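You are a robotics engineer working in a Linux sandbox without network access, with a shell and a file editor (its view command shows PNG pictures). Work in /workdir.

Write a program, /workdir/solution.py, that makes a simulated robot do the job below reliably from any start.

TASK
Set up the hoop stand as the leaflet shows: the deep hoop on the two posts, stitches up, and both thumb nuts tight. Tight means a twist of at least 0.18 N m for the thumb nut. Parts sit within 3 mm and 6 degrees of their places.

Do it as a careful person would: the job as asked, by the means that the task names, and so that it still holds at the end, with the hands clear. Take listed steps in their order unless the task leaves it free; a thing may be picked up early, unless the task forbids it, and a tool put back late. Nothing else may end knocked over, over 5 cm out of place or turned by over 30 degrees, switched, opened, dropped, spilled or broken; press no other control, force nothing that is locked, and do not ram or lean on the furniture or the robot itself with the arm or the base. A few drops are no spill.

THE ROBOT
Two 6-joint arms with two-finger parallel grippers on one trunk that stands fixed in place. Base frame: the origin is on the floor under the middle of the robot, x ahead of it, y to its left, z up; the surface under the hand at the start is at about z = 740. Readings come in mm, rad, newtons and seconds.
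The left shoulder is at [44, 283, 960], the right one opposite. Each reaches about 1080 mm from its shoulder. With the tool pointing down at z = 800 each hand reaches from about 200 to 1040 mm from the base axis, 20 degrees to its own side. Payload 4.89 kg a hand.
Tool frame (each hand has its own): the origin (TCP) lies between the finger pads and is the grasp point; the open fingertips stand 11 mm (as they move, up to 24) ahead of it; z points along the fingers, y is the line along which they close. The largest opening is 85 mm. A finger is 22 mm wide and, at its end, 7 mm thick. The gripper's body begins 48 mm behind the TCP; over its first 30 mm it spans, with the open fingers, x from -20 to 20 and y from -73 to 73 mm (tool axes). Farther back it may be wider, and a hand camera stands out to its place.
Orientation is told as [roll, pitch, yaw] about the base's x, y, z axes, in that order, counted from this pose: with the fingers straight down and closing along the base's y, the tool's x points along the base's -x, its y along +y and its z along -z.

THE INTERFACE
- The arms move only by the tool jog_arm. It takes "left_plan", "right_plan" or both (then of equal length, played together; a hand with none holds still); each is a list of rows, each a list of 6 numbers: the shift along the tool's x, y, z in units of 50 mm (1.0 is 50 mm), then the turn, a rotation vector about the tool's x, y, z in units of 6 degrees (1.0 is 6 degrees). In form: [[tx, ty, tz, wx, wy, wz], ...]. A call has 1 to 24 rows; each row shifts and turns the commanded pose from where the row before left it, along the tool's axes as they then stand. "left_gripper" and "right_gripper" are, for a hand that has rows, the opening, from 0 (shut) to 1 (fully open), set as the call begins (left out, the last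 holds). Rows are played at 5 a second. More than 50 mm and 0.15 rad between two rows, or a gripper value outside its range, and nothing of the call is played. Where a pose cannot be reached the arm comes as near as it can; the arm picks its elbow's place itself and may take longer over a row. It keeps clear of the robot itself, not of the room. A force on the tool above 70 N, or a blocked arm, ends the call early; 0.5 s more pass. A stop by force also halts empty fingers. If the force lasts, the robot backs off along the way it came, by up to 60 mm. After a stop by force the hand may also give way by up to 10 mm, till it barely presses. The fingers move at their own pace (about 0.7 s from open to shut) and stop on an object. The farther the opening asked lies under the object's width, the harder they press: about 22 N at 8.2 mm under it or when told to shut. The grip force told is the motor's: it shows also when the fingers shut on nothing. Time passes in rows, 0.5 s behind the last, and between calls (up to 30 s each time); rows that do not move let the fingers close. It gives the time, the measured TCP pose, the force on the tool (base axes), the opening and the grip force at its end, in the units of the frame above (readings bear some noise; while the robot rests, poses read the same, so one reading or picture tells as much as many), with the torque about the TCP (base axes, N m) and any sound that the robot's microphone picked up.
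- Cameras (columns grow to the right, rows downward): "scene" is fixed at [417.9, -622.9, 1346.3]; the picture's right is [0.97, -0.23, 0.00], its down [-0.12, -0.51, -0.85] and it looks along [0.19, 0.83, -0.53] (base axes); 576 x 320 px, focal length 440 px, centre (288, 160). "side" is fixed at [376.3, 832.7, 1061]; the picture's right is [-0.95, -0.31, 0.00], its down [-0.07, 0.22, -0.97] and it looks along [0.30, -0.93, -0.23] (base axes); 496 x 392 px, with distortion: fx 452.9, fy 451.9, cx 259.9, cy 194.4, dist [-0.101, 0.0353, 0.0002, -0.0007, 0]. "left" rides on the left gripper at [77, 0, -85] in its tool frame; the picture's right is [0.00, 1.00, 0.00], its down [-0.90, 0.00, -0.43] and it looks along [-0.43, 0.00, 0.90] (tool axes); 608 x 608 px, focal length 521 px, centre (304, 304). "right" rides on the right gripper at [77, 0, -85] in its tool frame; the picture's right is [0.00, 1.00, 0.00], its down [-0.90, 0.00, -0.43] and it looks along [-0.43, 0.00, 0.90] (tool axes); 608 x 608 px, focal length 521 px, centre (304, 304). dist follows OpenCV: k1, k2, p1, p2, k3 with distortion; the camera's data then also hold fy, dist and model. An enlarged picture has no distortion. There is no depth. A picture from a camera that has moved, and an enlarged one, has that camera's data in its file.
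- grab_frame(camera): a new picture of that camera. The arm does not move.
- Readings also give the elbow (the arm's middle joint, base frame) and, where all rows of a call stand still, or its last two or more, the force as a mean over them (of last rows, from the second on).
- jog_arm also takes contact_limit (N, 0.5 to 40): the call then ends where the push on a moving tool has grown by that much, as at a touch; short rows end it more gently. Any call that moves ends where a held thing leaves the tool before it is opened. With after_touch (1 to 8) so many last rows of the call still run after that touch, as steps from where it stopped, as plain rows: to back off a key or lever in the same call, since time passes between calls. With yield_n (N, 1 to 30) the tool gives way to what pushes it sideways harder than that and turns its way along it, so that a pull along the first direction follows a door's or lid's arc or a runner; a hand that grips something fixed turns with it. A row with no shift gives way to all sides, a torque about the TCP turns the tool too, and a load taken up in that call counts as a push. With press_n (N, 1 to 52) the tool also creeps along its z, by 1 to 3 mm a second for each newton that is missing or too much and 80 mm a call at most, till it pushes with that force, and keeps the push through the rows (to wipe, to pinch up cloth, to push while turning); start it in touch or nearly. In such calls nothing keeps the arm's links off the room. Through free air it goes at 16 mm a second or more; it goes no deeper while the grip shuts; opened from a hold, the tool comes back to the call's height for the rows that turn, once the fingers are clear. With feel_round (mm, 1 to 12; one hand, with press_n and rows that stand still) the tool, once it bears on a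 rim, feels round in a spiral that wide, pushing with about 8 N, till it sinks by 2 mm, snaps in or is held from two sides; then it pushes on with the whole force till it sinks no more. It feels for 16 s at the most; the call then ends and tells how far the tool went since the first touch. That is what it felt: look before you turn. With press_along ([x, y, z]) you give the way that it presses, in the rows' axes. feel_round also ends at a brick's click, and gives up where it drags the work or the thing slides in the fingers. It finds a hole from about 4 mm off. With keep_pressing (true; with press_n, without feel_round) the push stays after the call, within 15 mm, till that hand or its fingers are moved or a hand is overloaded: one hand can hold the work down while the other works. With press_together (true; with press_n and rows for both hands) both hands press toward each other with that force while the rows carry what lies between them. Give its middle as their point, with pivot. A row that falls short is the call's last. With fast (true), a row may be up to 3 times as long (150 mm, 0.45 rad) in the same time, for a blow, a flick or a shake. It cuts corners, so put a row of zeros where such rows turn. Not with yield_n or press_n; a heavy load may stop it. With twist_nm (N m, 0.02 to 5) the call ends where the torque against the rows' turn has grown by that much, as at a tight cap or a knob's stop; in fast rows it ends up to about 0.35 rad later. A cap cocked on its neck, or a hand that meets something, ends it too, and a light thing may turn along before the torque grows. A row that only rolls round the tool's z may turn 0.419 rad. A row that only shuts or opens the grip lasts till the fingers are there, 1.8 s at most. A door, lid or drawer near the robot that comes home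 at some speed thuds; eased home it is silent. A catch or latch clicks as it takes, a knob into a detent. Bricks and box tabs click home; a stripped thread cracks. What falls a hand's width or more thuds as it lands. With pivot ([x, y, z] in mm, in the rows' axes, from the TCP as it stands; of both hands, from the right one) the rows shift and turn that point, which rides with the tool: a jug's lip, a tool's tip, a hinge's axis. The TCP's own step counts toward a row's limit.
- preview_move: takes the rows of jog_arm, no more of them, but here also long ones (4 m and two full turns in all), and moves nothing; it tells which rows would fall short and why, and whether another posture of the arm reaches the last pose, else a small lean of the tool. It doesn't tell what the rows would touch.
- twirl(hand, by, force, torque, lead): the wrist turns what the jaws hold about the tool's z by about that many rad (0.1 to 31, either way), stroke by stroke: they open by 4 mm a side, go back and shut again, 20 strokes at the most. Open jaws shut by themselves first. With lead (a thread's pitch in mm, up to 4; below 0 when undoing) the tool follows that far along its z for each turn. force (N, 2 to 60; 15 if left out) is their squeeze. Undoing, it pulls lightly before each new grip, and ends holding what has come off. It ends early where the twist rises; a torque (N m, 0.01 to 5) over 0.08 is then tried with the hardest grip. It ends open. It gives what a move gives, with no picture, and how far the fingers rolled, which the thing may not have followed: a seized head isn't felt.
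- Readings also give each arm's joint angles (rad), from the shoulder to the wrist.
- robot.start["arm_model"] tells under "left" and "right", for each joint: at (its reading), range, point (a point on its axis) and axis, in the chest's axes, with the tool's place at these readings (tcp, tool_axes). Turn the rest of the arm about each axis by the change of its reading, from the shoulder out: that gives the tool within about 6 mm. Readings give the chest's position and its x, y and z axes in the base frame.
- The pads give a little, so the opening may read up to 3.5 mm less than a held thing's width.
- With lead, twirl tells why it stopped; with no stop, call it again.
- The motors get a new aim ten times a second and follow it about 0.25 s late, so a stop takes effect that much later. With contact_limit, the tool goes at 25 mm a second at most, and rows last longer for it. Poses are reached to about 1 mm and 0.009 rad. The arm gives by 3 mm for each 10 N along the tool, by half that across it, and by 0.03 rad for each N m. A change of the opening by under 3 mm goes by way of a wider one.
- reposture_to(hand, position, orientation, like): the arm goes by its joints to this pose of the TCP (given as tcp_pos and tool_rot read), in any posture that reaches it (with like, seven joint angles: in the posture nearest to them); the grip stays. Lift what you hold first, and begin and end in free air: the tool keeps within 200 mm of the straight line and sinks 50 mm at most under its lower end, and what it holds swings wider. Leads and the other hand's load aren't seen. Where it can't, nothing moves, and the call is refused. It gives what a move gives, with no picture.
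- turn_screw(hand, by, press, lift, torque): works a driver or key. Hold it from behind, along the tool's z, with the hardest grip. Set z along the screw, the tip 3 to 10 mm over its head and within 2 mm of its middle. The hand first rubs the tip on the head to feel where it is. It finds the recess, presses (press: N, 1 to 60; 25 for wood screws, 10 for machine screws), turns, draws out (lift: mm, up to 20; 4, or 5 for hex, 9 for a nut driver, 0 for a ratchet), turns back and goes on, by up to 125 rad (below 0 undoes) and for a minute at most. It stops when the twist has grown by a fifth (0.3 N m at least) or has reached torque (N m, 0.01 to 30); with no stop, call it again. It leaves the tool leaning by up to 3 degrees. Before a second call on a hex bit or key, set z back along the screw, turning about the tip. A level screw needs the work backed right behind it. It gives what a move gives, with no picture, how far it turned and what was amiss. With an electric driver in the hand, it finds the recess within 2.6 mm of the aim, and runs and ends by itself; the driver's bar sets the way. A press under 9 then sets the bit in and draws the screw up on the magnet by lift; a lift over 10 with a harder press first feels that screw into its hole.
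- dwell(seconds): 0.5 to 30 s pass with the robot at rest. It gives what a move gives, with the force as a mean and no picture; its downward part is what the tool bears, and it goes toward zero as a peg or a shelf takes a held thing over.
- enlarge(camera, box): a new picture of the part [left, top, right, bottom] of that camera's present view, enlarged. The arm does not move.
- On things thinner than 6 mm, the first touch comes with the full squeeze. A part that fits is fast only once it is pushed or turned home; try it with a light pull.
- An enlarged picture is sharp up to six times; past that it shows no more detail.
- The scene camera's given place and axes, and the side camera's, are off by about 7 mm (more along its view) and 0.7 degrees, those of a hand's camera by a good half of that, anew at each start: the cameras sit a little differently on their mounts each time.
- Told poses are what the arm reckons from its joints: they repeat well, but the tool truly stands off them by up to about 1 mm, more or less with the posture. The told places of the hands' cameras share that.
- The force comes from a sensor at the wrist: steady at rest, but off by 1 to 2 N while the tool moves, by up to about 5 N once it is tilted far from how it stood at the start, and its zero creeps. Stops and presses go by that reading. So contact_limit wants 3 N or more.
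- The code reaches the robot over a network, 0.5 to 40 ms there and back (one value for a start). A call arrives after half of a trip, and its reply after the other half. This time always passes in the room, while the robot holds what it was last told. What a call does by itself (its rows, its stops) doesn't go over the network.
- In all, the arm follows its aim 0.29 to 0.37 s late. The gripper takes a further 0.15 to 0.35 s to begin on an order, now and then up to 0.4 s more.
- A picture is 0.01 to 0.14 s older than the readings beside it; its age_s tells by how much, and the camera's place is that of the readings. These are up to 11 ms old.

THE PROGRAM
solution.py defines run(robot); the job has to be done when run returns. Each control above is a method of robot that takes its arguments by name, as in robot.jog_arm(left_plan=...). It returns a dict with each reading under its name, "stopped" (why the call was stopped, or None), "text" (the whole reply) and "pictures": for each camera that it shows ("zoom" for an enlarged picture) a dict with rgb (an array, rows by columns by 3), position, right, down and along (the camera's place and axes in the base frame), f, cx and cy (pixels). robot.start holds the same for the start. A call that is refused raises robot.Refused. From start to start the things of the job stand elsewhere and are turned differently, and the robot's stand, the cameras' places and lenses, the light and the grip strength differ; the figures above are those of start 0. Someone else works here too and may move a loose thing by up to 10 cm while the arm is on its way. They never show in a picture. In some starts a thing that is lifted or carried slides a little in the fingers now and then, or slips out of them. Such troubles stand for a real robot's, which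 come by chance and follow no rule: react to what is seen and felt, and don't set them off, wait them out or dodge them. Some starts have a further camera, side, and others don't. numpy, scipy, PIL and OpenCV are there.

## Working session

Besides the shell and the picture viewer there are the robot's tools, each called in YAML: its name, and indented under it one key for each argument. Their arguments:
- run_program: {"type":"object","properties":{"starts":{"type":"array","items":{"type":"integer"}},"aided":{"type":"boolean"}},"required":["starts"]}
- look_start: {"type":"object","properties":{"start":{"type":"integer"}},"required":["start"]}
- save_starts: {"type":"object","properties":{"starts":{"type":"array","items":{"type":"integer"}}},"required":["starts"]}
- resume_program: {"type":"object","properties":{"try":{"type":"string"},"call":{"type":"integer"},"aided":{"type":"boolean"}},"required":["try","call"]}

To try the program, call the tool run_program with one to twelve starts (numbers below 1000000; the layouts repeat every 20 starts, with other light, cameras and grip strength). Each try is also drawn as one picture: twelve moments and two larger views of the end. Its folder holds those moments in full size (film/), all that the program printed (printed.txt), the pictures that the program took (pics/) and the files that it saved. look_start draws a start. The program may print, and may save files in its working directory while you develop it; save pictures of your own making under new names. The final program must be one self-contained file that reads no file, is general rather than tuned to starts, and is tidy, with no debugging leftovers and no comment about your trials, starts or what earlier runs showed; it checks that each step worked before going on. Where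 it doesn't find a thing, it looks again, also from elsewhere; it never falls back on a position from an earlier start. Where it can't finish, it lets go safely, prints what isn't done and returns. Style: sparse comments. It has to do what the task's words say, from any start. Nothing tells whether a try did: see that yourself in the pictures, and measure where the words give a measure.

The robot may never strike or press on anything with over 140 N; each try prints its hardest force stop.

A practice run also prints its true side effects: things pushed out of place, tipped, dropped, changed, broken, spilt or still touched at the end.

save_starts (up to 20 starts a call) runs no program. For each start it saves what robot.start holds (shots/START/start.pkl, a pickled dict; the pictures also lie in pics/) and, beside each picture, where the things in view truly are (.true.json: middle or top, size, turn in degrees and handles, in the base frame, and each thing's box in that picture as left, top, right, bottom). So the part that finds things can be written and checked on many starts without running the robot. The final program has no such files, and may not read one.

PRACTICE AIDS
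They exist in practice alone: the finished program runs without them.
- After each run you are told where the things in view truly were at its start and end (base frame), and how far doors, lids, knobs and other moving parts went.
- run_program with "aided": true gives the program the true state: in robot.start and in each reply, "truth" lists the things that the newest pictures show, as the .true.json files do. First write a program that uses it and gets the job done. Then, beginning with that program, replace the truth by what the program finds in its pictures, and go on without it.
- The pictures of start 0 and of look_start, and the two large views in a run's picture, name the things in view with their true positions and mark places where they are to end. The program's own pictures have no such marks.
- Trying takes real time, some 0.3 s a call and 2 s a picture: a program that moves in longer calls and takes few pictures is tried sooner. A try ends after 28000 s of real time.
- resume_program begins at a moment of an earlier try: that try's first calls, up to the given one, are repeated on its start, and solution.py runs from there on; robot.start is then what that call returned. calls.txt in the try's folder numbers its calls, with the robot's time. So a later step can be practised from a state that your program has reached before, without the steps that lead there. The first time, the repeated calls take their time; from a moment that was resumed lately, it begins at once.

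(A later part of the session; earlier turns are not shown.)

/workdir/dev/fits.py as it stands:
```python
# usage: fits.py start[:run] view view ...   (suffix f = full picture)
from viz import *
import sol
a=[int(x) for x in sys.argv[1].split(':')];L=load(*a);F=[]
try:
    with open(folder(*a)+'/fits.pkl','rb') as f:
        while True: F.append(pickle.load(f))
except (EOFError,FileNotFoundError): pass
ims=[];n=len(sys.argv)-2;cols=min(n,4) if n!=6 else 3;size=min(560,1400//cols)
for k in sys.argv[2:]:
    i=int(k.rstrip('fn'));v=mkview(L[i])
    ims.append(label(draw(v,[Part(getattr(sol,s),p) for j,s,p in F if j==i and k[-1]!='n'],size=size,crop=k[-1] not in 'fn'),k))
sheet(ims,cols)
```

run_program:
  starts: [2,3,4,5,6,14]
  aided: true

```text
start 2: the program ran to its end; ended at 564 s after 287 calls; force stops 0; side effects: none; picture: runs/014_start2/film.png
truly, at the start (base frame, mm): hoop stand base middle [700.0, 54.0, 755.0], turned 80.0 degrees; square post middle [475.0, 168.0, 803.0], turned -90.0 degrees; square post middle [475.0, 112.0, 803.0], turned -90.0 degrees; deep embroidery hoop middle [571.0, 317.0, 748.0], turned 0.0 degrees; thumb nut middle [547.0, 125.0, 747.0], turned -138.0 degrees; thumb nut middle [604.0, 127.0, 747.0], turned 27.0 degrees; notched arm middle [590.0, -119.0, 750.0], turned -180.0 degrees; notched arm middle [590.0, -177.0, 750.0], turned 180.0 degrees; bearing ring middle [465.0, -260.0, 745.0], turned -90.0 degrees; red tape gun middle [614.0, 502.0, 769.0], turned 10.0 degrees; bearing ring middle [465.0, -330.0, 745.0], turned -90.0 degrees; swift foot middle [635.0, -345.0, 789.0], turned -90.0 degrees; swift knob middle [465.0, -403.0, 752.0], turned -90.0 degrees; hoop stand leaflet middle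 [884.0, 170.0, 873.0], turned -90.0 degrees; skein swift leaflet middle [884.0, -325.0, 873.0], turned -90.0 degrees
truly, at the end (base frame, mm): hoop stand base middle [700.0, 54.0, 755.0], turned 80.0 degrees; square post middle [685.0, -32.0, 813.0], turned -10.0 degrees; square post middle [715.0, 141.0, 813.0], turned -100.0 degrees; deep embroidery hoop middle [705.0, 54.0, 863.0], turned -99.0 degrees; thumb nut middle [623.0, 130.0, 747.0], turned -23.0 degrees; thumb nut middle [685.0, -32.0, 883.0], turned -141.0 degrees; swift peg middle [485.0, -525.0, 786.0], turned -90.0 degrees; swift peg middle [535.0, -525.0, 786.0], turned -90.0 degrees; swift peg middle [585.0, -525.0, 786.0], turned -90.0 degrees; swift knob middle [465.0, -403.0, 752.0], turned -90.0 degrees; swift peg middle [635.0, -525.0, 786.0], turned -90.0 degrees; bearing ring middle [465.0, -330.0, 745.0], turned -90.0 degrees; red tape gun middle [614.0, 502.0, 769.0], turned 10.0 degrees; bearing ring middle [465.0, -260.0, 745.0], turned -90.0 degrees; brown carton back bottom flap middle [486.0, 710.0, 751.0], turned to 0.0 degrees (shut 90.0, open 0.0); swift foot middle [635.0, -345.0, 789.0], turned -90.0 degrees
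truly, parts that move: brown carton right wall turns from 90 (shut) to 0 (open) degrees: 2 at the start, 2 to 2 on the way, 2 at the end; brown carton back bottom flap turns from 90 (shut) to 0 (open) degrees: 0 at the start, 0 to 0 on the way, 0 at the end; brown carton back wall turns from 90 (shut) to 0 (open) degrees: 178 at the start, 178 to 178 on the way, 178 at the end; brown carton back top flap turns from 90 (shut) to 0 (open) degrees: 0 at the start, 0 to 0 on the way, 0 at the end
Setback: the post did not stay in its place.
Setback: the hoop is not where it was.
Setback: the left hand was stopped in row 11 (left hand): the held thing left the tool; the commanded pose is now the measured one.
Setback: the left hand was stopped in row 9 (left hand): the held thing left the tool; the commanded pose is now the measured one.
Setback: the left hand was stopped in row 16 (left hand): the held thing left the tool; the commanded pose is now the measured one.
Setback: the left hand was stopped in row 11 (left hand): the held thing left the tool; the commanded pose is now the measured one.
not done: ['thumb nut']

start 3: the program ran to its end; ended at 322 s after 190 calls; force stops 0; side effects: none; picture: runs/014_start3/film.png
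truly, at the start (base frame, mm): hoop stand base middle [622.0, -40.0, 755.0], turned 44.0 degrees; square post middle [475.0, 18.0, 803.0], turned -90.0 degrees; square post middle [475.0, -38.0, 803.0], turned -90.0 degrees; deep embroidery hoop middle [632.0, 167.0, 748.0], turned -3.0 degrees; thumb nut middle [461.0, -151.0, 747.0], turned 8.0 degrees; thumb nut middle [440.0, 133.0, 747.0], turned 75.0 degrees; notched arm middle [590.0, -327.0, 750.0], turned 180.0 degrees; swift foot middle [635.0, -495.0, 789.0], turned -90.0 degrees; notched arm middle [590.0, -269.0, 750.0], turned -180.0 degrees; bearing ring middle [465.0, -410.0, 745.0], turned -90.0 degrees; skein swift leaflet middle [884.0, -475.0, 873.0], turned -90.0 degrees; bearing ring middle [465.0, -480.0, 745.0], turned -90.0 degrees; red tape gun middle [614.0, 352.0, 769.0], turned 10.0 degrees; swift knob middle [465.0, -553.0, 752.0], turned -90.0 degrees; swift peg middle [635.0, -675.0, 786.0], turned -90.0 degrees; swift peg middle [585.0, -675.0, 786.0], turned -90.0 degrees
truly, at the end (base frame, mm): hoop stand base middle [622.0, -40.0, 755.0], turned 45.0 degrees; square post middle [685.0, 21.0, 813.0], turned -138.0 degrees; square post middle [559.0, -102.0, 813.0], turned -138.0 degrees; deep embroidery hoop middle [619.0, -37.0, 863.0], turned 45.0 degrees; thumb nut middle [559.0, -102.0, 883.0], turned -95.0 degrees; thumb nut middle [685.0, 21.0, 883.0], turned 35.0 degrees; bearing ring middle [465.0, -480.0, 745.0], turned -90.0 degrees; swift knob middle [465.0, -553.0, 752.0], turned -90.0 degrees; bearing ring middle [465.0, -410.0, 745.0], turned -90.0 degrees; brown carton back bottom flap middle [486.0, 560.0, 751.0], turned to 0.0 degrees (shut 90.0, open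 0.0); swift peg middle [485.0, -675.0, 786.0], turned -90.0 degrees; brown carton right wall middle [570.0, 530.0, 744.0], turned to 2.0 degrees (shut 90.0, open 0.0); swift peg middle [535.0, -675.0, 786.0], turned -90.0 degrees; brown carton back wall middle [570.0, 560.0, 751.0], turned to 178.0 degrees (shut 90.0, open 0.0); swift foot middle [635.0, -495.0, 789.0], turned -90.0 degrees; swift peg middle [585.0, -675.0, 786.0], turned -90.0 degrees
truly, parts that move: brown carton back bottom flap turns from 90 (shut) to 0 (open) degrees: 0 at the start, 0 to 0 on the way, 0 at the end; brown carton right wall turns from 90 (shut) to 0 (open) degrees: 2 at the start, 2 to 2 on the way, 2 at the end; brown carton back wall turns from 90 (shut) to 0 (open) degrees: 178 at the start, 178 to 178 on the way, 178 at the end; brown carton back top flap turns from 90 (shut) to 0 (open) degrees: 0 at the start, 0 to 0 on the way, 0 at the end; brown carton front bottom flap turns from 90 (shut) to 0 (open) degrees: 0 at the start, 0 to 0 on the way, 0 at the end; brown carton left bottom flap turns from 90 (shut) to 0 (open) degrees: 0 at the start, 0 to 0 on the way, 0 at the end; brown carton left wall turns from 90 (shut) to 0 (open) degrees: 2 at the start, 2 to 2 on the way, 2 at the end
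Setback: the thumb nut is not where it was.
not done: []

start 4: the program ran to its end; ended at 308 s after 185 calls; force stops 0; side effects: none; picture: runs/014_start4/film.png
truly, at the start (base frame, mm): hoop stand base middle [601.0, -12.0, 755.0], turned 49.0 degrees; square post middle [425.0, 118.0, 803.0], turned -90.0 degrees; square post middle [425.0, 62.0, 803.0], turned -90.0 degrees; deep embroidery hoop middle [582.0, 206.0, 748.0], turned 3.0 degrees; thumb nut middle [436.0, -120.0, 747.0], turned 18.0 degrees; thumb nut middle [393.0, -16.0, 747.0], turned -129.0 degrees; red tape gun middle [564.0, 452.0, 769.0], turned 10.0 degrees; skein swift leaflet middle [834.0, -375.0, 873.0], turned -90.0 degrees; hoop stand leaflet middle [834.0, 120.0, 873.0], turned -90.0 degrees; swift foot middle [585.0, -395.0, 789.0], turned -90.0 degrees; notched arm middle [540.0, -227.0, 750.0], turned 180.0 degrees; notched arm middle [540.0, -169.0, 750.0], turned -180.0 degrees; brown carton right wall middle [520.0, 630.0, 744.0], turned to 2.0 degrees (shut 90.0, open 0.0); brown carton back top flap middle [604.0, 660.0, 751.0], turned to 0.0 degrees (shut 90.0, open 0.0); brown carton back wall middle [520.0, 660.0, 751.0], turned to 178.0 degrees (shut 90.0, open 0.0); brown carton right bottom flap middle [440.0, 630.0, 744.0], turned to -0.0 degrees (shut 90.0, open 0.0)
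truly, at the end (base frame, mm): hoop stand base middle [601.0, -12.0, 755.0], turned 49.0 degrees; square post middle [543.0, -78.0, 813.0], turned -43.0 degrees; square post middle [659.0, 54.0, 813.0], turned -132.0 degrees; deep embroidery hoop middle [598.0, -9.0, 863.0], turned 49.0 degrees; thumb nut middle [543.0, -78.0, 883.0], turned -89.0 degrees; thumb nut middle [659.0, 54.0, 883.0], turned 118.0 degrees; swift peg middle [435.0, -575.0, 786.0], turned -90.0 degrees; swift peg middle [485.0, -575.0, 786.0], turned -90.0 degrees; swift peg middle [535.0, -575.0, 786.0], turned -90.0 degrees; swift knob middle [415.0, -453.0, 752.0], turned -90.0 degrees; swift peg middle [585.0, -575.0, 786.0], turned -90.0 degrees; bearing ring middle [415.0, -380.0, 745.0], turned -90.0 degrees; red tape gun middle [564.0, 452.0, 769.0], turned 10.0 degrees; brown carton right bottom flap middle [440.0, 630.0, 744.0], turned to -0.0 degrees (shut 90.0, open 0.0); swift foot middle [585.0, -395.0, 789.0], turned -90.0 degrees; brown carton back bottom flap middle [436.0, 660.0, 751.0], turned to 0.0 degrees (shut 90.0, open 0.0)
truly, parts that move: brown carton right wall turns from 90 (shut) to 0 (open) degrees: 2 at the start, 2 to 2 on the way, 2 at the end; brown carton back top flap turns from 90 (shut) to 0 (open) degrees: 0 at the start, 0 to 0 on the way, 0 at the end; brown carton back wall turns from 90 (shut) to 0 (open) degrees: 178 at the start, 178 to 178 on the way, 178 at the end; brown carton right bottom flap turns from 90 (shut) to 0 (open) degrees: -0 at the start, -0 to -0 on the way, -0 at the end; brown carton back bottom flap turns from 90 (shut) to 0 (open) degrees: 0 at the start, 0 to 0 on the way, 0 at the end; brown carton front bottom flap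 turns from 90 (shut) to 0 (open) degrees: 0 at the start, 0 to 0 on the way, 0 at the end
not done: []

start 5: the program ran to its end; ended at 344 s after 191 calls; force stops 0; side effects: none; picture: runs/014_start5/film.png
truly, at the start (base frame, mm): hoop stand base middle [788.0, -66.0, 755.0], turned -92.0 degrees; square post middle [575.0, 68.0, 803.0], turned -90.0 degrees; square post middle [575.0, 12.0, 803.0], turned -90.0 degrees; deep embroidery hoop middle [631.0, 202.0, 748.0], turned 6.0 degrees; thumb nut middle [589.0, -94.0, 747.0], turned 61.0 degrees; thumb nut middle [650.0, 26.0, 747.0], turned -20.0 degrees; bearing ring middle [565.0, -360.0, 745.0], turned -90.0 degrees; notched arm middle [690.0, -277.0, 750.0], turned -180.0 degrees; bearing ring middle [565.0, -430.0, 745.0], turned -90.0 degrees; notched arm middle [690.0, -219.0, 750.0], turned -180.0 degrees; swift foot middle [735.0, -445.0, 789.0], turned -90.0 degrees; swift knob middle [565.0, -503.0, 752.0], turned -90.0 degrees; red tape gun middle [714.0, 402.0, 769.0], turned 10.0 degrees; skein swift leaflet middle [984.0, -425.0, 873.0], turned -90.0 degrees
truly, at the end (base frame, mm): hoop stand base middle [788.0, -66.0, 755.0], turned -92.0 degrees; square post middle [791.0, 22.0, 813.0], turned -95.0 degrees; square post middle [785.0, -154.0, 813.0], turned 176.0 degrees; deep embroidery hoop middle [793.0, -67.0, 863.0], turned -92.0 degrees; thumb nut middle [785.0, -154.0, 883.0], turned -4.0 degrees; thumb nut middle [791.0, 22.0, 883.0], turned -164.0 degrees; swift knob middle [565.0, -503.0, 752.0], turned -90.0 degrees; swift peg middle [585.0, -625.0, 786.0], turned -90.0 degrees; bearing ring middle [565.0, -430.0, 745.0], turned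 -90.0 degrees; bearing ring middle [565.0, -360.0, 745.0], turned -90.0 degrees; brown carton right bottom flap middle [590.0, 580.0, 744.0], turned to -0.0 degrees (shut 90.0, open 0.0); swift peg middle [635.0, -625.0, 786.0], turned -90.0 degrees; brown carton back bottom flap middle [586.0, 610.0, 751.0], turned to 0.0 degrees (shut 90.0, open 0.0); swift peg middle [685.0, -625.0, 786.0], turned -90.0 degrees; brown carton back wall middle [670.0, 610.0, 751.0], turned to 178.0 degrees (shut 90.0, open 0.0); red tape gun middle [714.0, 402.0, 769.0], turned 10.0 degrees
truly, parts that move: brown carton right wall turns from 90 (shut) to 0 (open) degrees: 2 at the start, 2 to 2 on the way, 2 at the end; brown carton right bottom flap turns from 90 (shut) to 0 (open) degrees: -0 at the start, -0 to -0 on the way, -0 at the end; brown carton right top flap turns from 90 (shut) to 0 (open) degrees: -0 at the start, -0 to -0 on the way, -0 at the end; brown carton back wall turns from 90 (shut) to 0 (open) degrees: 178 at the start, 178 to 178 on the way, 178 at the end; brown carton back bottom flap turns from 90 (shut) to 0 (open) degrees: 0 at the start, 0 to 0 on the way, 0 at the end; brown carton back top flap turns from 90 (shut) to 0 (open) degrees: 0 at the start, 0 to 0 on the way, 0 at the end; brown carton front bottom flap turns from 90 (shut) to 0 (open) degrees: 0 at the start, 0 to 0 on the way, 0 at the end
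Setback: the stand is not where it was.
not done: []

start 6: the program ran to its end; ended at 306 s after 172 calls; force stops 0; side effects: none; picture: runs/014_start6/film.png
truly, at the start (base frame, mm): hoop stand base middle [804.0, -18.0, 755.0], turned 82.0 degrees; square post middle [575.0, 118.0, 803.0], turned -90.0 degrees; square post middle [575.0, 62.0, 803.0], turned -90.0 degrees; deep embroidery hoop middle [745.0, 241.0, 748.0], turned -90.0 degrees; thumb nut middle [649.0, 17.0, 747.0], turned -137.0 degrees; thumb nut middle [615.0, 248.0, 747.0], turned -154.0 degrees; bearing ring middle [565.0, -310.0, 745.0], turned -90.0 degrees; notched arm middle [690.0, -169.0, 750.0], turned -180.0 degrees; notched arm middle [690.0, -227.0, 750.0], turned 180.0 degrees; bearing ring middle [565.0, -380.0, 745.0], turned -90.0 degrees; swift knob middle [565.0, -453.0, 752.0], turned -90.0 degrees; swift foot middle [735.0, -395.0, 789.0], turned -90.0 degrees; red tape gun middle [714.0, 452.0, 769.0], turned 10.0 degrees
truly, at the end (base frame, mm): hoop stand base middle [804.0, -18.0, 755.0], turned 82.0 degrees; square post middle [815.0, 69.0, 813.0], turned -100.0 degrees; square post middle [792.0, -105.0, 813.0], turned 171.0 degrees; deep embroidery hoop middle [808.0, -18.0, 863.0], turned -97.0 degrees; thumb nut middle [792.0, -105.0, 883.0], turned 136.0 degrees; thumb nut middle [815.0, 69.0, 883.0], turned 36.0 degrees; swift peg middle [585.0, -575.0, 786.0], turned -90.0 degrees; swift knob middle [565.0, -453.0, 752.0], turned -90.0 degrees; swift peg middle [635.0, -575.0, 786.0], turned -90.0 degrees; bearing ring middle [565.0, -380.0, 745.0], turned -90.0 degrees; swift peg middle [685.0, -575.0, 786.0],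 turned -90.0 degrees; bearing ring middle [565.0, -310.0, 745.0], turned -90.0 degrees; brown carton right bottom flap middle [590.0, 630.0, 744.0], turned to -0.0 degrees (shut 90.0, open 0.0); brown carton back bottom flap middle [586.0, 660.0, 751.0], turned to 0.0 degrees (shut 90.0, open 0.0); swift peg middle [735.0, -575.0, 786.0], turned -90.0 degrees; brown carton right wall middle [670.0, 630.0, 744.0], turned to 2.0 degrees (shut 90.0, open 0.0)
truly, parts that move: brown carton right wall turns from 90 (shut) to 0 (open) degrees: 2 at the start, 2 to 2 on the way, 2 at the end; brown carton back top flap turns from 90 (shut) to 0 (open) degrees: 0 at the start, 0 to 0 on the way, 0 at the end; brown carton back wall turns from 90 (shut) to 0 (open) degrees: 178 at the start, 178 to 178 on the way, 178 at the end; brown carton right bottom flap turns from 90 (shut) to 0 (open) degrees: -0 at the start, -0 to -0 on the way, -0 at the end; brown carton back bottom flap turns from 90 (shut) to 0 (open) degrees: 0 at the start, 0 to 0 on the way, 0 at the end
not done: []

start 14: the program ran to its end; ended at 364 s after 173 calls; force stops 0; side effects: hs post0 is still touched; picture: runs/014_start14/film.png
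truly, at the start (base frame, mm): hoop stand base middle [783.0, 49.0, 755.0], turned 12.0 degrees; square post middle [625.0, 68.0, 803.0], turned -90.0 degrees; square post middle [625.0, 12.0, 803.0], turned -90.0 degrees; deep embroidery hoop middle [760.0, 217.0, 748.0], turned 1.0 degrees; thumb nut middle [759.0, -102.0, 747.0], turned 29.0 degrees; thumb nut middle [621.0, 258.0, 747.0], turned 51.0 degrees; bearing ring middle [615.0, -360.0, 745.0], turned -90.0 degrees; notched arm middle [740.0, -219.0, 750.0], turned -180.0 degrees; notched arm middle [740.0, -277.0, 750.0], turned 180.0 degrees; bearing ring middle [615.0, -430.0, 745.0], turned -90.0 degrees
truly, at the end (base frame, mm): hoop stand base middle [834.0, 141.0, 765.0], turned 96.0 degrees; square post middle [432.0, 481.0, 1027.0], turned 90.0 degrees; square post middle [829.0, 224.0, 830.0], turned 6.0 degrees; deep embroidery hoop middle [759.0, 215.0, 748.0], turned -2.0 degrees; thumb nut middle [759.0, -102.0, 747.0], turned 29.0 degrees; thumb nut middle [621.0, 258.0, 747.0], turned 51.0 degrees; swift knob middle [615.0, -503.0, 752.0], turned -90.0 degrees; bearing ring middle [615.0, -430.0, 745.0], turned -90.0 degrees; swift peg middle [635.0, -625.0, 786.0], turned -90.0 degrees; bearing ring middle [615.0, -360.0, 745.0], turned -90.0 degrees; brown carton right bottom flap middle [640.0, 580.0, 744.0], turned to -0.0 degrees (shut 90.0, open 0.0); brown carton back bottom flap middle [636.0, 610.0, 751.0], turned to 0.0 degrees (shut 90.0, open 0.0); swift peg middle [685.0, -625.0, 786.0], turned -90.0 degrees; swift peg middle [735.0, -625.0, 786.0], turned -90.0 degrees; brown carton right wall middle [720.0, 580.0, 744.0], turned to 2.0 degrees (shut 90.0, open 0.0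); brown carton back wall middle [720.0, 610.0, 751.0], turned to 178.0 degrees (shut 90.0, open 0.0)
truly, parts that move: brown carton right bottom flap turns from 90 (shut) to 0 (open) degrees: -0 at the start, -0 to -0 on the way, -0 at the end; brown carton back bottom flap turns from 90 (shut) to 0 (open) degrees: 0 at the start, 0 to 0 on the way, 0 at the end; brown carton right wall turns from 90 (shut) to 0 (open) degrees: 2 at the start, 2 to 2 on the way, 2 at the end; brown carton back wall turns from 90 (shut) to 0 (open) degrees: 178 at the start, 178 to 178 on the way, 178 at the end
Setback: a hoop was not found.
Setback: the post is not where it was.
Setback: the post is not where it was.
Setback: the post is not where it was.
Setback: the stand is not where it was.
Setback: the base was not found.
not done: ['post', 'hoop', 'thumb nut', 'thumb nut']
```

```bash
cd /workdir; grep -v -e '^  #' -e '^  view' runs/014_start14/log.txt | cut -c1-260
```

```text
> survey 
> calibrate  left base b[781.86, 47.49, 774.4] rv[-0.006, -0.026, 0.214]
< calibrate  [1.6306, 0.9926, 7.8512, 0.0066, -0.0042, -0.0083]
> calibrate  right base b[781.86, 47.49, 774.4] rv[-0.006, -0.026, 0.214]
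< calibrate  [0.2513, 2.055, -8.3206, 0.0034, -0.007, -0.0007]
< read  b[783.01, 48.88, 769.82] rv[-0.0, -0.0, 0.211]; r[624.86, 40.44, 740.0] rv[0.0, 0.0, -1.573]; p[624.94, 68.71, 760.02] rv[-0.0, 0.0, -0.021]; p[624.79, 12.17, 759.99] rv[0.0, -0.0, 0.043]; t[758.53, -102.11, 740.0] rv[-0.0, 0.0, -0.0]; t[621.38, 258.07
> fill  post-1
< plan_for (7.395, left, [0.0, 0.0, 75.43]) 
< plan_for (7.452, left, [0.0, 0.0, 75.43]) 
> take  left post p[624.94, 68.71, 760.02] rv[-0.0, 0.0, -0.021] [0.0, 0.0, 75.43]
> lower_onto  left post-1
< watch_load  v18 p[696.03, 31.18, 915.57] rv[0.005, -0.003, 1.777] [0.89  nan 0.96] hold p[0.11, 0.83, 75.43] rv[-3.139, 0.0, 1.571]
< track  v18 b[782.84, 49.86, 769.86] rv[-0.0, -0.0, 0.213] [1.   0.98 0.92]
< seat [696.83, 31.22, 769.86] 
< watch_load  v19 p[695.96, 31.08, 820.47] rv[0.003, 0.002, 1.786] [0.86  nan 0.93] hold p[0.81, 0.73, 75.22] rv[-3.136, 0.002, 1.571]
< track  v19 b[782.93, 49.87, 770.16] rv[-0.0, -0.0, 0.213] [0.98 0.91 1.  ]
< seat [696.92, 31.25, 770.16] 
< watch_load  v20 p[696.77, 31.55, 771.27] rv[0.002, 0.001, 1.786] [1.    nan 0.93] hold p[0.46, 0.65, 75.12] rv[-3.139, 0.003, 1.571]
< lower_onto [696.92, 31.25, 770.16] 
< holds True v21 p[696.95, 31.68, 770.87] rv[-0.0, -0.0, 0.219] [1.   1.   0.95]
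> fill  post+1
< plan_for (7.801, left, [0.0, 0.0, 75.43]) 
> take  left post p[624.79, 12.17, 759.99] rv[0.0, -0.0, 0.043] [0.0, 0.0, 75.43]
> lower_onto  left post+1
< watch_load  v24 p[857.98, 72.01, 916.77] rv[-0.008, 0.0, 0.209] [0.82  nan 0.97] hold p[0.73, 0.16, 75.63] rv[3.136, -0.004, 3.141]
< track  v24 b[782.43, 49.73, 770.15] rv[-0.0, -0.0, 0.212] [0.98 1.   1.  ]
< seat [868.46, 68.26, 770.15] 
< watch_load  v25 p[868.42, 68.24, 821.71] rv[-0.006, -0.004, 0.21] [0.88  nan 0.98] hold p[0.68, -0.07, 75.39] rv[3.132, -0.006, 3.141]
< track  v25 b[782.92, 50.02, 770.44] rv[-0.0, -0.0, 0.212] [1.   0.72 1.  ]
< seat [868.94, 68.57, 770.44] 
< watch_load  v26 p[868.95, 68.79, 771.18] rv[0.002, -0.003, 0.21] [0.97  nan 0.97] hold p[0.88, 0.16, 75.12] rv[3.132, -0.004, 3.141]
< lower_onto [868.94, 68.57, 770.44] 
< holds True v27 p[868.87, 68.72, 771.1] rv[-0.0, 0.0, 0.217] [0.99 0.62 0.98]
< plan_for (6.923, right, [0.0, 0.0, 28.13]) 
< plan_for (5.908, left, [0.0, 0.0, 28.13]) 
> fill  hoop+0
!! fill a hoop was not found
> survey 
< holds False v33 p[869.51, 67.67, 769.82] rv[-0.0, -0.0, 0.213] [nan nan nan]
< holds True v33 p[697.26, 31.5, 769.87] rv[0.0, 0.0, 0.219] [0.93 1.   0.99]
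< read  b[783.49, 49.11, 769.82] rv[-0.0, -0.0, 0.213]; r[624.86, 40.44, 740.0] rv[0.0, 0.0, -1.573]; p[697.47, 30.55, 769.82] rv[-0.0, -0.0, 0.213]; p[697.97, 31.75, 760.0] rv[-0.0, -0.0, 0.524]; h[759.91, 211.91, 740.27] rv[-0.0, -0.0, 0.024]; t[758.63, -102
> fill  post+1
< plan_for (14.880, left, [0.0, 0.0, 75.43]) 
> take  left post p[697.97, 31.75, 760.0] rv[-0.0, -0.0, 0.524] [0.0, 0.0, 75.43]
!! take the post is not where it was
> survey 
< holds False v40 p[868.77, 68.19, 770.04] rv[0.0, 0.0, 0.238] [0.91  nan 0.89]
< holds False v40 p[692.64, 29.49, 769.98] rv[0.0, -0.0, 0.262] [0.77 0.06 0.82]
< read  b[777.46, 47.7, 770.0] rv[-0.0, 0.0, 0.213]; r[624.86, 40.44, 740.0] rv[0.0, 0.0, -1.573]; p[700.99, 32.9, 760.01] rv[0.0, 0.0, 0.165]; h[759.35, 211.9, 740.37] rv[-0.0, -0.0, 0.024]; t[758.49, -102.11, 740.0] rv[-0.0, 0.0, -0.0]; t[621.5, 258.64, 740.
> fill  post-1
< plan_for (8.674, left, [0.0, 0.0, 75.43]) 
> take  left post p[700.99, 32.9, 760.01] rv[0.0, 0.0, 0.165] [0.0, 0.0, 75.43]
!! take the post is not where it was
> survey 
< holds False v47 p[867.37, 67.68, 770.0] rv[0.0, 0.0, 0.22] [0.88  nan 0.96]
< holds False v47 p[693.56, 27.42, 769.92] rv[0.0, 0.0, 0.376] [0.7  0.25 0.75]
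< read  b[777.46, 47.69, 769.99] rv[-0.0, 0.0, 0.213]; r[624.86, 40.44, 740.0] rv[0.0, 0.0, -1.573]; p[703.58, 33.87, 760.0] rv[-0.0, -0.0, 0.2]; h[759.89, 211.63, 740.41] rv[-0.0, -0.0, 0.024]; t[758.76, -102.13, 740.0] rv[0.0, 0.0, 0.0]; t[621.51, 257.7, 740
> fill  post-1
< plan_for (8.693, left, [0.0, 0.0, 75.43]) 
> take  left post p[703.58, 33.87, 760.0] rv[-0.0, -0.0, 0.2] [0.0, 0.0, 75.43]
!! take the post is not where it was
> survey 
< holds False v54 p[869.42, 68.5, 769.9] rv[0.0, 0.0, 0.234] [0.95 0.79 0.96]
< holds True v54 p[696.95, 31.5, 769.92] rv[0.0, 0.0, 0.209] [0.99 1.   0.99]
< read  b[783.68, 49.13, 769.91] rv[-0.0, -0.0, 0.213]; r[624.86, 40.44, 740.0] rv[0.0, 0.0, -1.573]; p[697.67, 30.49, 769.91] rv[-0.0, -0.0, 0.213]; p[694.76, 30.05, 760.0] rv[0.0, 0.0, 0.234]; h[759.75, 211.78, 740.46] rv[-0.0, -0.0, 0.023]; t[758.62, -101.9
> fill  post+1
< plan_for (14.446, left, [0.0, 0.0, 75.43]) 
> take  left post p[694.76, 30.05, 760.0] rv[0.0, 0.0, 0.234] [0.0, 0.0, 75.43]
> lower_onto  left post+1
< watch_load  v57 p[858.78, 75.88, 927.0] rv[-0.098, -0.006, 1.782] [0.56  nan 0.92] hold p[-3.73, -0.21, 63.29] rv[3.042, -0.001, 1.571]
!! track the stand is not where it was
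> survey 
!! read the base was not found
```

View /workdir/runs/014_start14/film.png

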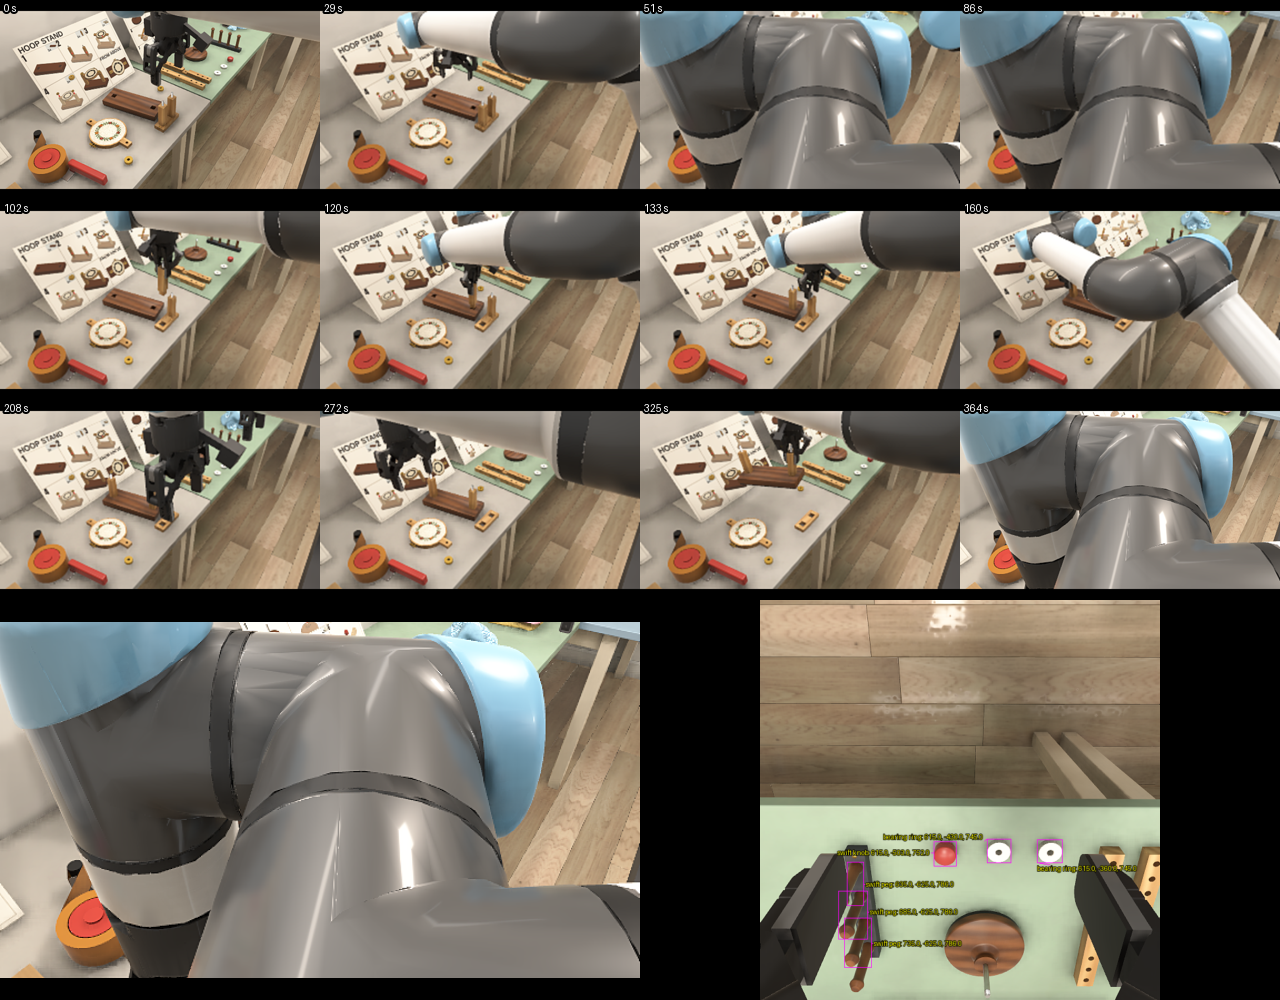

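```bash
cd /workdir; grep -v -e '^  #' -e '^  view' runs/014_start2/log.txt | cut -c1-200 | grep -v -e '< seat' | head -120; cd dev; python3 fits.py 14:014 0f 1f 2f 3f 4f 5f
```

```text
> survey 
> calibrate  left hoop h[569.82, 313.65, 731.74] rv[0.003, -0.002, -0.001]
< calibrate  [-1.0134, 2.3555, -7.7112, -0.0009, -0.0012, -0.0015]
> calibrate  right base b[696.83, 52.24, 771.45] rv[-0.019, -0.007, 1.393]
< calibrate  [-2.5108, 3.195, 5.1422, -0.0033, 0.0092, -0.0087]
< read  b[700.58, 53.49, 769.75] rv[0.0, 0.0, 1.405]; r[475.04, 139.61, 740.0] rv[0.0, 0.0, 1.575]; p[475.15, 111.53, 759.92] rv[0.0, 0.0, -0.01]; p[474.94, 167.69, 759.97] rv[0.0, 0.0, 1.537]; h[571.
> fill  post-1
< plan_for (6.687, left, [0.0, 0.0, 75.43]) 
< plan_for (6.632, left, [0.0, 0.0, 75.43]) 
> take  left post p[474.94, 167.69, 759.97] rv[0.0, 0.0, 1.537] [0.0, 0.0, 75.43]
> lower_onto  left post-1
< watch_load  v18 p[686.1, -33.45, 913.34] rv[0.0, -0.001, 2.976] [0.91  nan 0.96] hold p[-0.08, -0.16, 77.26] rv[-3.141, -0.001, -0.0]
< track  v18 b[700.63, 53.34, 769.88] rv[-0.0, -0.0, 1.401] [0.87 1.   0.92]
< watch_load  v19 p[685.21, -33.57, 819.56] rv[0.001, -0.002, 2.976] [0.92  nan 0.96] hold p[0.28, -0.35, 76.84] rv[-3.141, -0.0, -0.0]
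< track  v19 b[700.72, 53.17, 769.67] rv[-0.0, -0.0, 1.401] [0.99 1.   0.93]
< watch_load  v20 p[685.8, -33.15, 770.83] rv[0.001, -0.003, 2.976] [1.    nan 0.95] hold p[0.74, -0.1, 76.67] rv[-3.141, 0.001, -0.0]
< lower_onto [685.88, -33.57, 769.67] 
< holds False v21 p[686.05, -33.44, 770.29] rv[0.0, -0.0, 1.404] [0.96 0.44 0.98]
!! fill the post did not stay in its place
> survey 
< holds True v27 p[686.5, -33.13, 769.69] rv[-0.0, 0.0, 1.415] [0.94 1.   1.  ]
< read  b[700.9, 53.33, 769.63] rv[-0.0, -0.0, 1.404]; r[475.04, 139.61, 740.0] rv[0.0, 0.0, 1.575]; p[686.32, -33.45, 769.63] rv[-0.0, -0.0, 1.404]; p[475.63, 111.39, 760.02] rv[0.0, 0.0, 0.005]; h[5
> fill  post+1
< plan_for (5.974, left, [0.0, 0.0, 75.43]) 
> take  left post p[475.63, 111.39, 760.02] rv[0.0, 0.0, 0.005] [0.0, 0.0, 75.43]
> lower_onto  left post+1
< watch_load  v30 p[715.42, 140.07, 916.64] rv[-0.0, 0.003, -0.167] [0.91  nan 0.96] hold p[0.55, -0.04, 75.06] rv[3.139, -0.005, 3.142]
< track  v30 b[700.19, 53.72, 769.62] rv[-0.0, -0.0, 1.402] [0.9  1.   0.94]
< watch_load  v31 p[714.52, 139.88, 819.39] rv[-0.002, -0.005, -0.167] [0.9   nan 0.95] hold p[0.94, -0.42, 74.7] rv[3.139, -0.006, 3.141]
< track  v31 b[700.93, 53.41, 769.45] rv[-0.0, 0.0, 1.402] [1.   1.   0.97]
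< watch_load  v32 p[714.54, 140.59, 773.14] rv[-0.002, -0.0, -0.168] [0.96  nan 0.9 ] hold p[1.48, -0.17, 75.16] rv[3.14, -0.007, 3.142]
< lower_onto [715.71, 140.16, 769.45] 
< holds True v33 p[715.36, 140.63, 770.11] rv[0.0, 0.0, 1.404] [1.   0.88 0.98]
< plan_for (inf, None, None) 
< plan_for (inf, None, None) 
> shift  thumb nut-1 t[604.64, 126.82, 740.0] rv[-0.0, 0.0, -0.0]
< plan_for (6.505, left, [0.0, 0.0, 28.13]) 
> take  left thumb nut t[604.64, 126.82, 740.0] rv[-0.0, 0.0, -0.0] [0.0, 0.0, 28.13]
> set_down  left thumb nut [606.0, 176.0, 740.0]
< plan_for (6.360, left, [0.0, 0.0, 28.13]) 
> fill  hoop+0
< plan_for (5.434, left, [-83.0, 0.0, 25.93]) 
> take  left hoop h[572.11, 311.78, 739.84] rv[0.0, 0.0, 0.002] [-83.0, 0.0, 25.93]
!! take the hoop is not where it was
> survey 
< holds True v43 p[716.88, 141.38, 769.36] rv[0.0, -0.0, 1.413] [0.92  nan 0.99]
< holds True v43 p[687.21, -33.24, 769.33] rv[-0.0, -0.0, 1.397] [0.97 1.   0.97]
< read  b[700.67, 52.6, 769.32] rv[-0.0, 0.0, 1.403]; r[475.04, 139.61, 740.0] rv[0.0, 0.0, 1.575]; p[685.95, -34.16, 769.32] rv[-0.0, 0.0, 1.403]; p[715.4, 139.36, 769.32] rv[-0.0, 0.0, 1.403]; h[662
< plan_for (6.505, left, [0.0, 0.0, 28.13]) 
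< plan_for (6.363, left, [0.0, 0.0, 28.13]) 
> fill  hoop+0
< plan_for (5.896, left, [-83.0, 0.0, 25.93]) 
> take  left hoop h[662.54, 301.23, 739.9] rv[-0.0, 0.0, -0.029] [-83.0, 0.0, 25.93]
> lower_onto  left hoop+0
!! lower_onto the left hand was stopped in row 11 (left hand): the held thing left the tool; the commanded pose is now the measured one
> survey 
< holds True v51 p[716.18, 141.61, 769.25] rv[-0.0, -0.0, 1.414] [ 1. nan  1.]
< holds True v51 p[686.54, -33.16, 769.43] rv[0.0, 0.0, 1.389] [0.97 1.   0.98]
< read  b[701.43, 53.67, 769.25] rv[-0.0, -0.0, 1.402]; r[475.04, 139.61, 740.0] rv[0.0, 0.0, 1.575]; p[686.61, -33.07, 769.25] rv[-0.0, -0.0, 1.402]; p[716.26, 140.41, 769.25] rv[-0.0, -0.0, 1.402]; 
< plan_for (6.361, left, [0.0, 0.0, 28.13]) 
< plan_for (6.512, left, [0.0, 0.0, 28.13]) 
> fill  hoop+0
< plan_for (5.857, left, [-83.0, 0.0, 25.93]) 
> take  left hoop h[653.77, 300.3, 740.02] rv[0.0, 0.0, -0.031] [-83.0, 0.0, 25.93]
> lower_onto  left hoop+0
!! lower_onto the left hand was stopped in row 9 (left hand): the held thing left the tool; the commanded pose is now the measured one
> survey 
< holds True v59 p[716.31, 141.11, 769.19] rv[-0.0, -0.0, 1.408] [0.98  nan 0.99]
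< holds True v59 p[686.65, -33.46, 769.34] rv[-0.0, 0.0, 1.393] [0.97 1.   0.98]
< read  b[700.51, 52.52, 769.2] rv[-0.0, -0.0, 1.403]; r[475.04, 139.61, 740.0] rv[0.0, 0.0, 1.575]; p[685.83, -34.24, 769.2] rv[-0.0, -0.0, 1.403]; p[715.19, 139.29, 769.2] rv[-0.0, -0.0, 1.403]; h[6
< plan_for (6.359, left, [0.0, 0.0, 28.13]) 
< plan_for (6.504, left, [0.0, 0.0, 28.13]) 
> fill  hoop+0
< plan_for (5.846, left, [-83.0, 0.0, 25.93]) 
> take  left hoop h[652.39, 299.13, 739.61] rv[0.0, 0.0, -0.022] [-83.0, 0.0, 25.93]
> lower_onto  left hoop+0
< watch_load  v62 h[701.74, 52.16, 896.88] rv[0.003, 0.003, -1.733] [0.93 0.97 1.  ] hold h[-82.79, 0.13, 22.79] rv[-3.142, 0.001, -3.141]
< track  v62 b[700.43, 52.96, 769.58] rv[-0.0, -0.0, 1.405] [0.97  nan 0.97]
< watch_load  v63 h[700.63, 53.87, 904.44] rv[0.003, 0.003, -1.733] [0.96 1.   1.  ] hold h[-82.58, 0.09, 23.03] rv[-3.142, 0.001, -3.141]
< track  v63 b[700.39, 53.25, 769.82] rv[-0.0, -0.0, 1.403] [0.98  nan 0.98]
< watch_load  v64 h[700.44, 53.27, 856.29] rv[0.003, -0.002, -1.733] [0.93 1.   1.  ] hold h[-82.91, -0.04, 23.01] rv[-3.141, 0.002, -3.141]
< lower_onto [700.39, 53.25, 854.82] 
< holds True v65 h[700.24, 53.03, 855.11] rv[-0.0, -0.0, 1.407] [0.94 0.95 0.94]
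> fill  thumb nut-1
< plan_for (6.358, left, [0.0, 0.0, 28.13]) 
< plan_for (6.503, left, [0.0, 0.0, 28.13]) 
> take  left thumb nut t[547.15, 124.68, 740.0] rv[-0.0, -0.0, 0.0] [0.0, 0.0, 28.13]
> lower_onto  left thumb nut-1
!! lower_onto the left hand was stopped in row 16 (left hand): the held thing left the tool; the commanded pose is now the measured one
> survey 
< holds True v73 h[701.0, 54.06, 855.01] rv[-0.0, 0.0, 1.409] [0.84 0.95 0.96]
< read  b[700.47, 53.61, 769.94] rv[-0.0, -0.0, 1.403]; r[475.04, 139.61, 740.0] rv[0.0, 0.0, 1.575]; p[685.78, -33.15, 769.94] rv[-0.0, -0.0, 1.403]; p[715.16, 140.38, 769.94] rv[-0.0, -0.0, 1.403]; 
> fill  thumb nut-1
< plan_for (inf, None, None) 
< plan_for (6.501, left, [0.0, 0.0, 28.13]) 
> take  left thumb nut t[605.75, 176.48, 740.0] rv[-0.0, 0.0, -0.0] [0.0, 0.0, 28.13]
> lower_onto  left thumb nut-1
< watch_load  v76 t[685.06, -34.13, 897.06] rv[-0.004, -0.002, -1.475] [0.89 0.71 0.94] hold t[-1.1, 0.44, 27.34] rv[-3.142, 0.0, 2.88]
< track  v76 h[700.69, 53.23, 855.68] rv[-0.0, 0.0, 1.408] [0.95 0.9  0.93]
< watch_load  v77 t[685.61, -32.83, 906.17] rv[-0.004, -0.002, -1.466] [0.92 0.93 0.93] hold t[-1.1, 0.5, 27.43] rv[-3.141, -0.0, 2.88]
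< track  v77 h[700.49, 53.48, 855.84] rv[-0.0, 0.0, 1.408] [0.96 0.87 0.93]
< watch_load  v78 t[686.14, -33.04, 876.98] rv[-0.002, -0.002, -1.466] [0.94 1.   0.82] hold t[-1.22, 0.4, 27.12] rv[-3.141, -0.0, 2.88]
< lower_onto [685.96, -33.32, 869.84] 
> start_thread  left [685.96, -33.32, 869.84]
< holds True v79 t[685.38, -33.11, 876.85] rv[-0.0, 0.0, 1.408] [0.9  0.89 0.83]
> fill  thumb nut+1
< plan_for (inf, None, None) 
> shift  thumb nut+1 t[590.71, 72.92, 740.0] rv[-0.0, -0.0, 0.0]
< plan_for (6.747, left, [0.0, 0.0, 28.13]) 
> take  left thumb nut t[590.71, 72.92, 740.0] rv[-0.0, -0.0, 0.0] [-4.81, 1.29, 28.51]
> set_down  left thumb nut [588.0, 122.0, 740.0]
< plan_for (6.747, left, [0.0, 0.0, 28.13]) 
> take  left thumb nut t[588.0, 122.0, 740.0] rv[-0.0, -0.0, 0.0] [0.0, 0.0, 28.13]
> lower_onto  left thumb nut+1
!! lower_onto the left hand was stopped in row 11 (left hand): the held thing left the tool; the commanded pose is now the measured one
```

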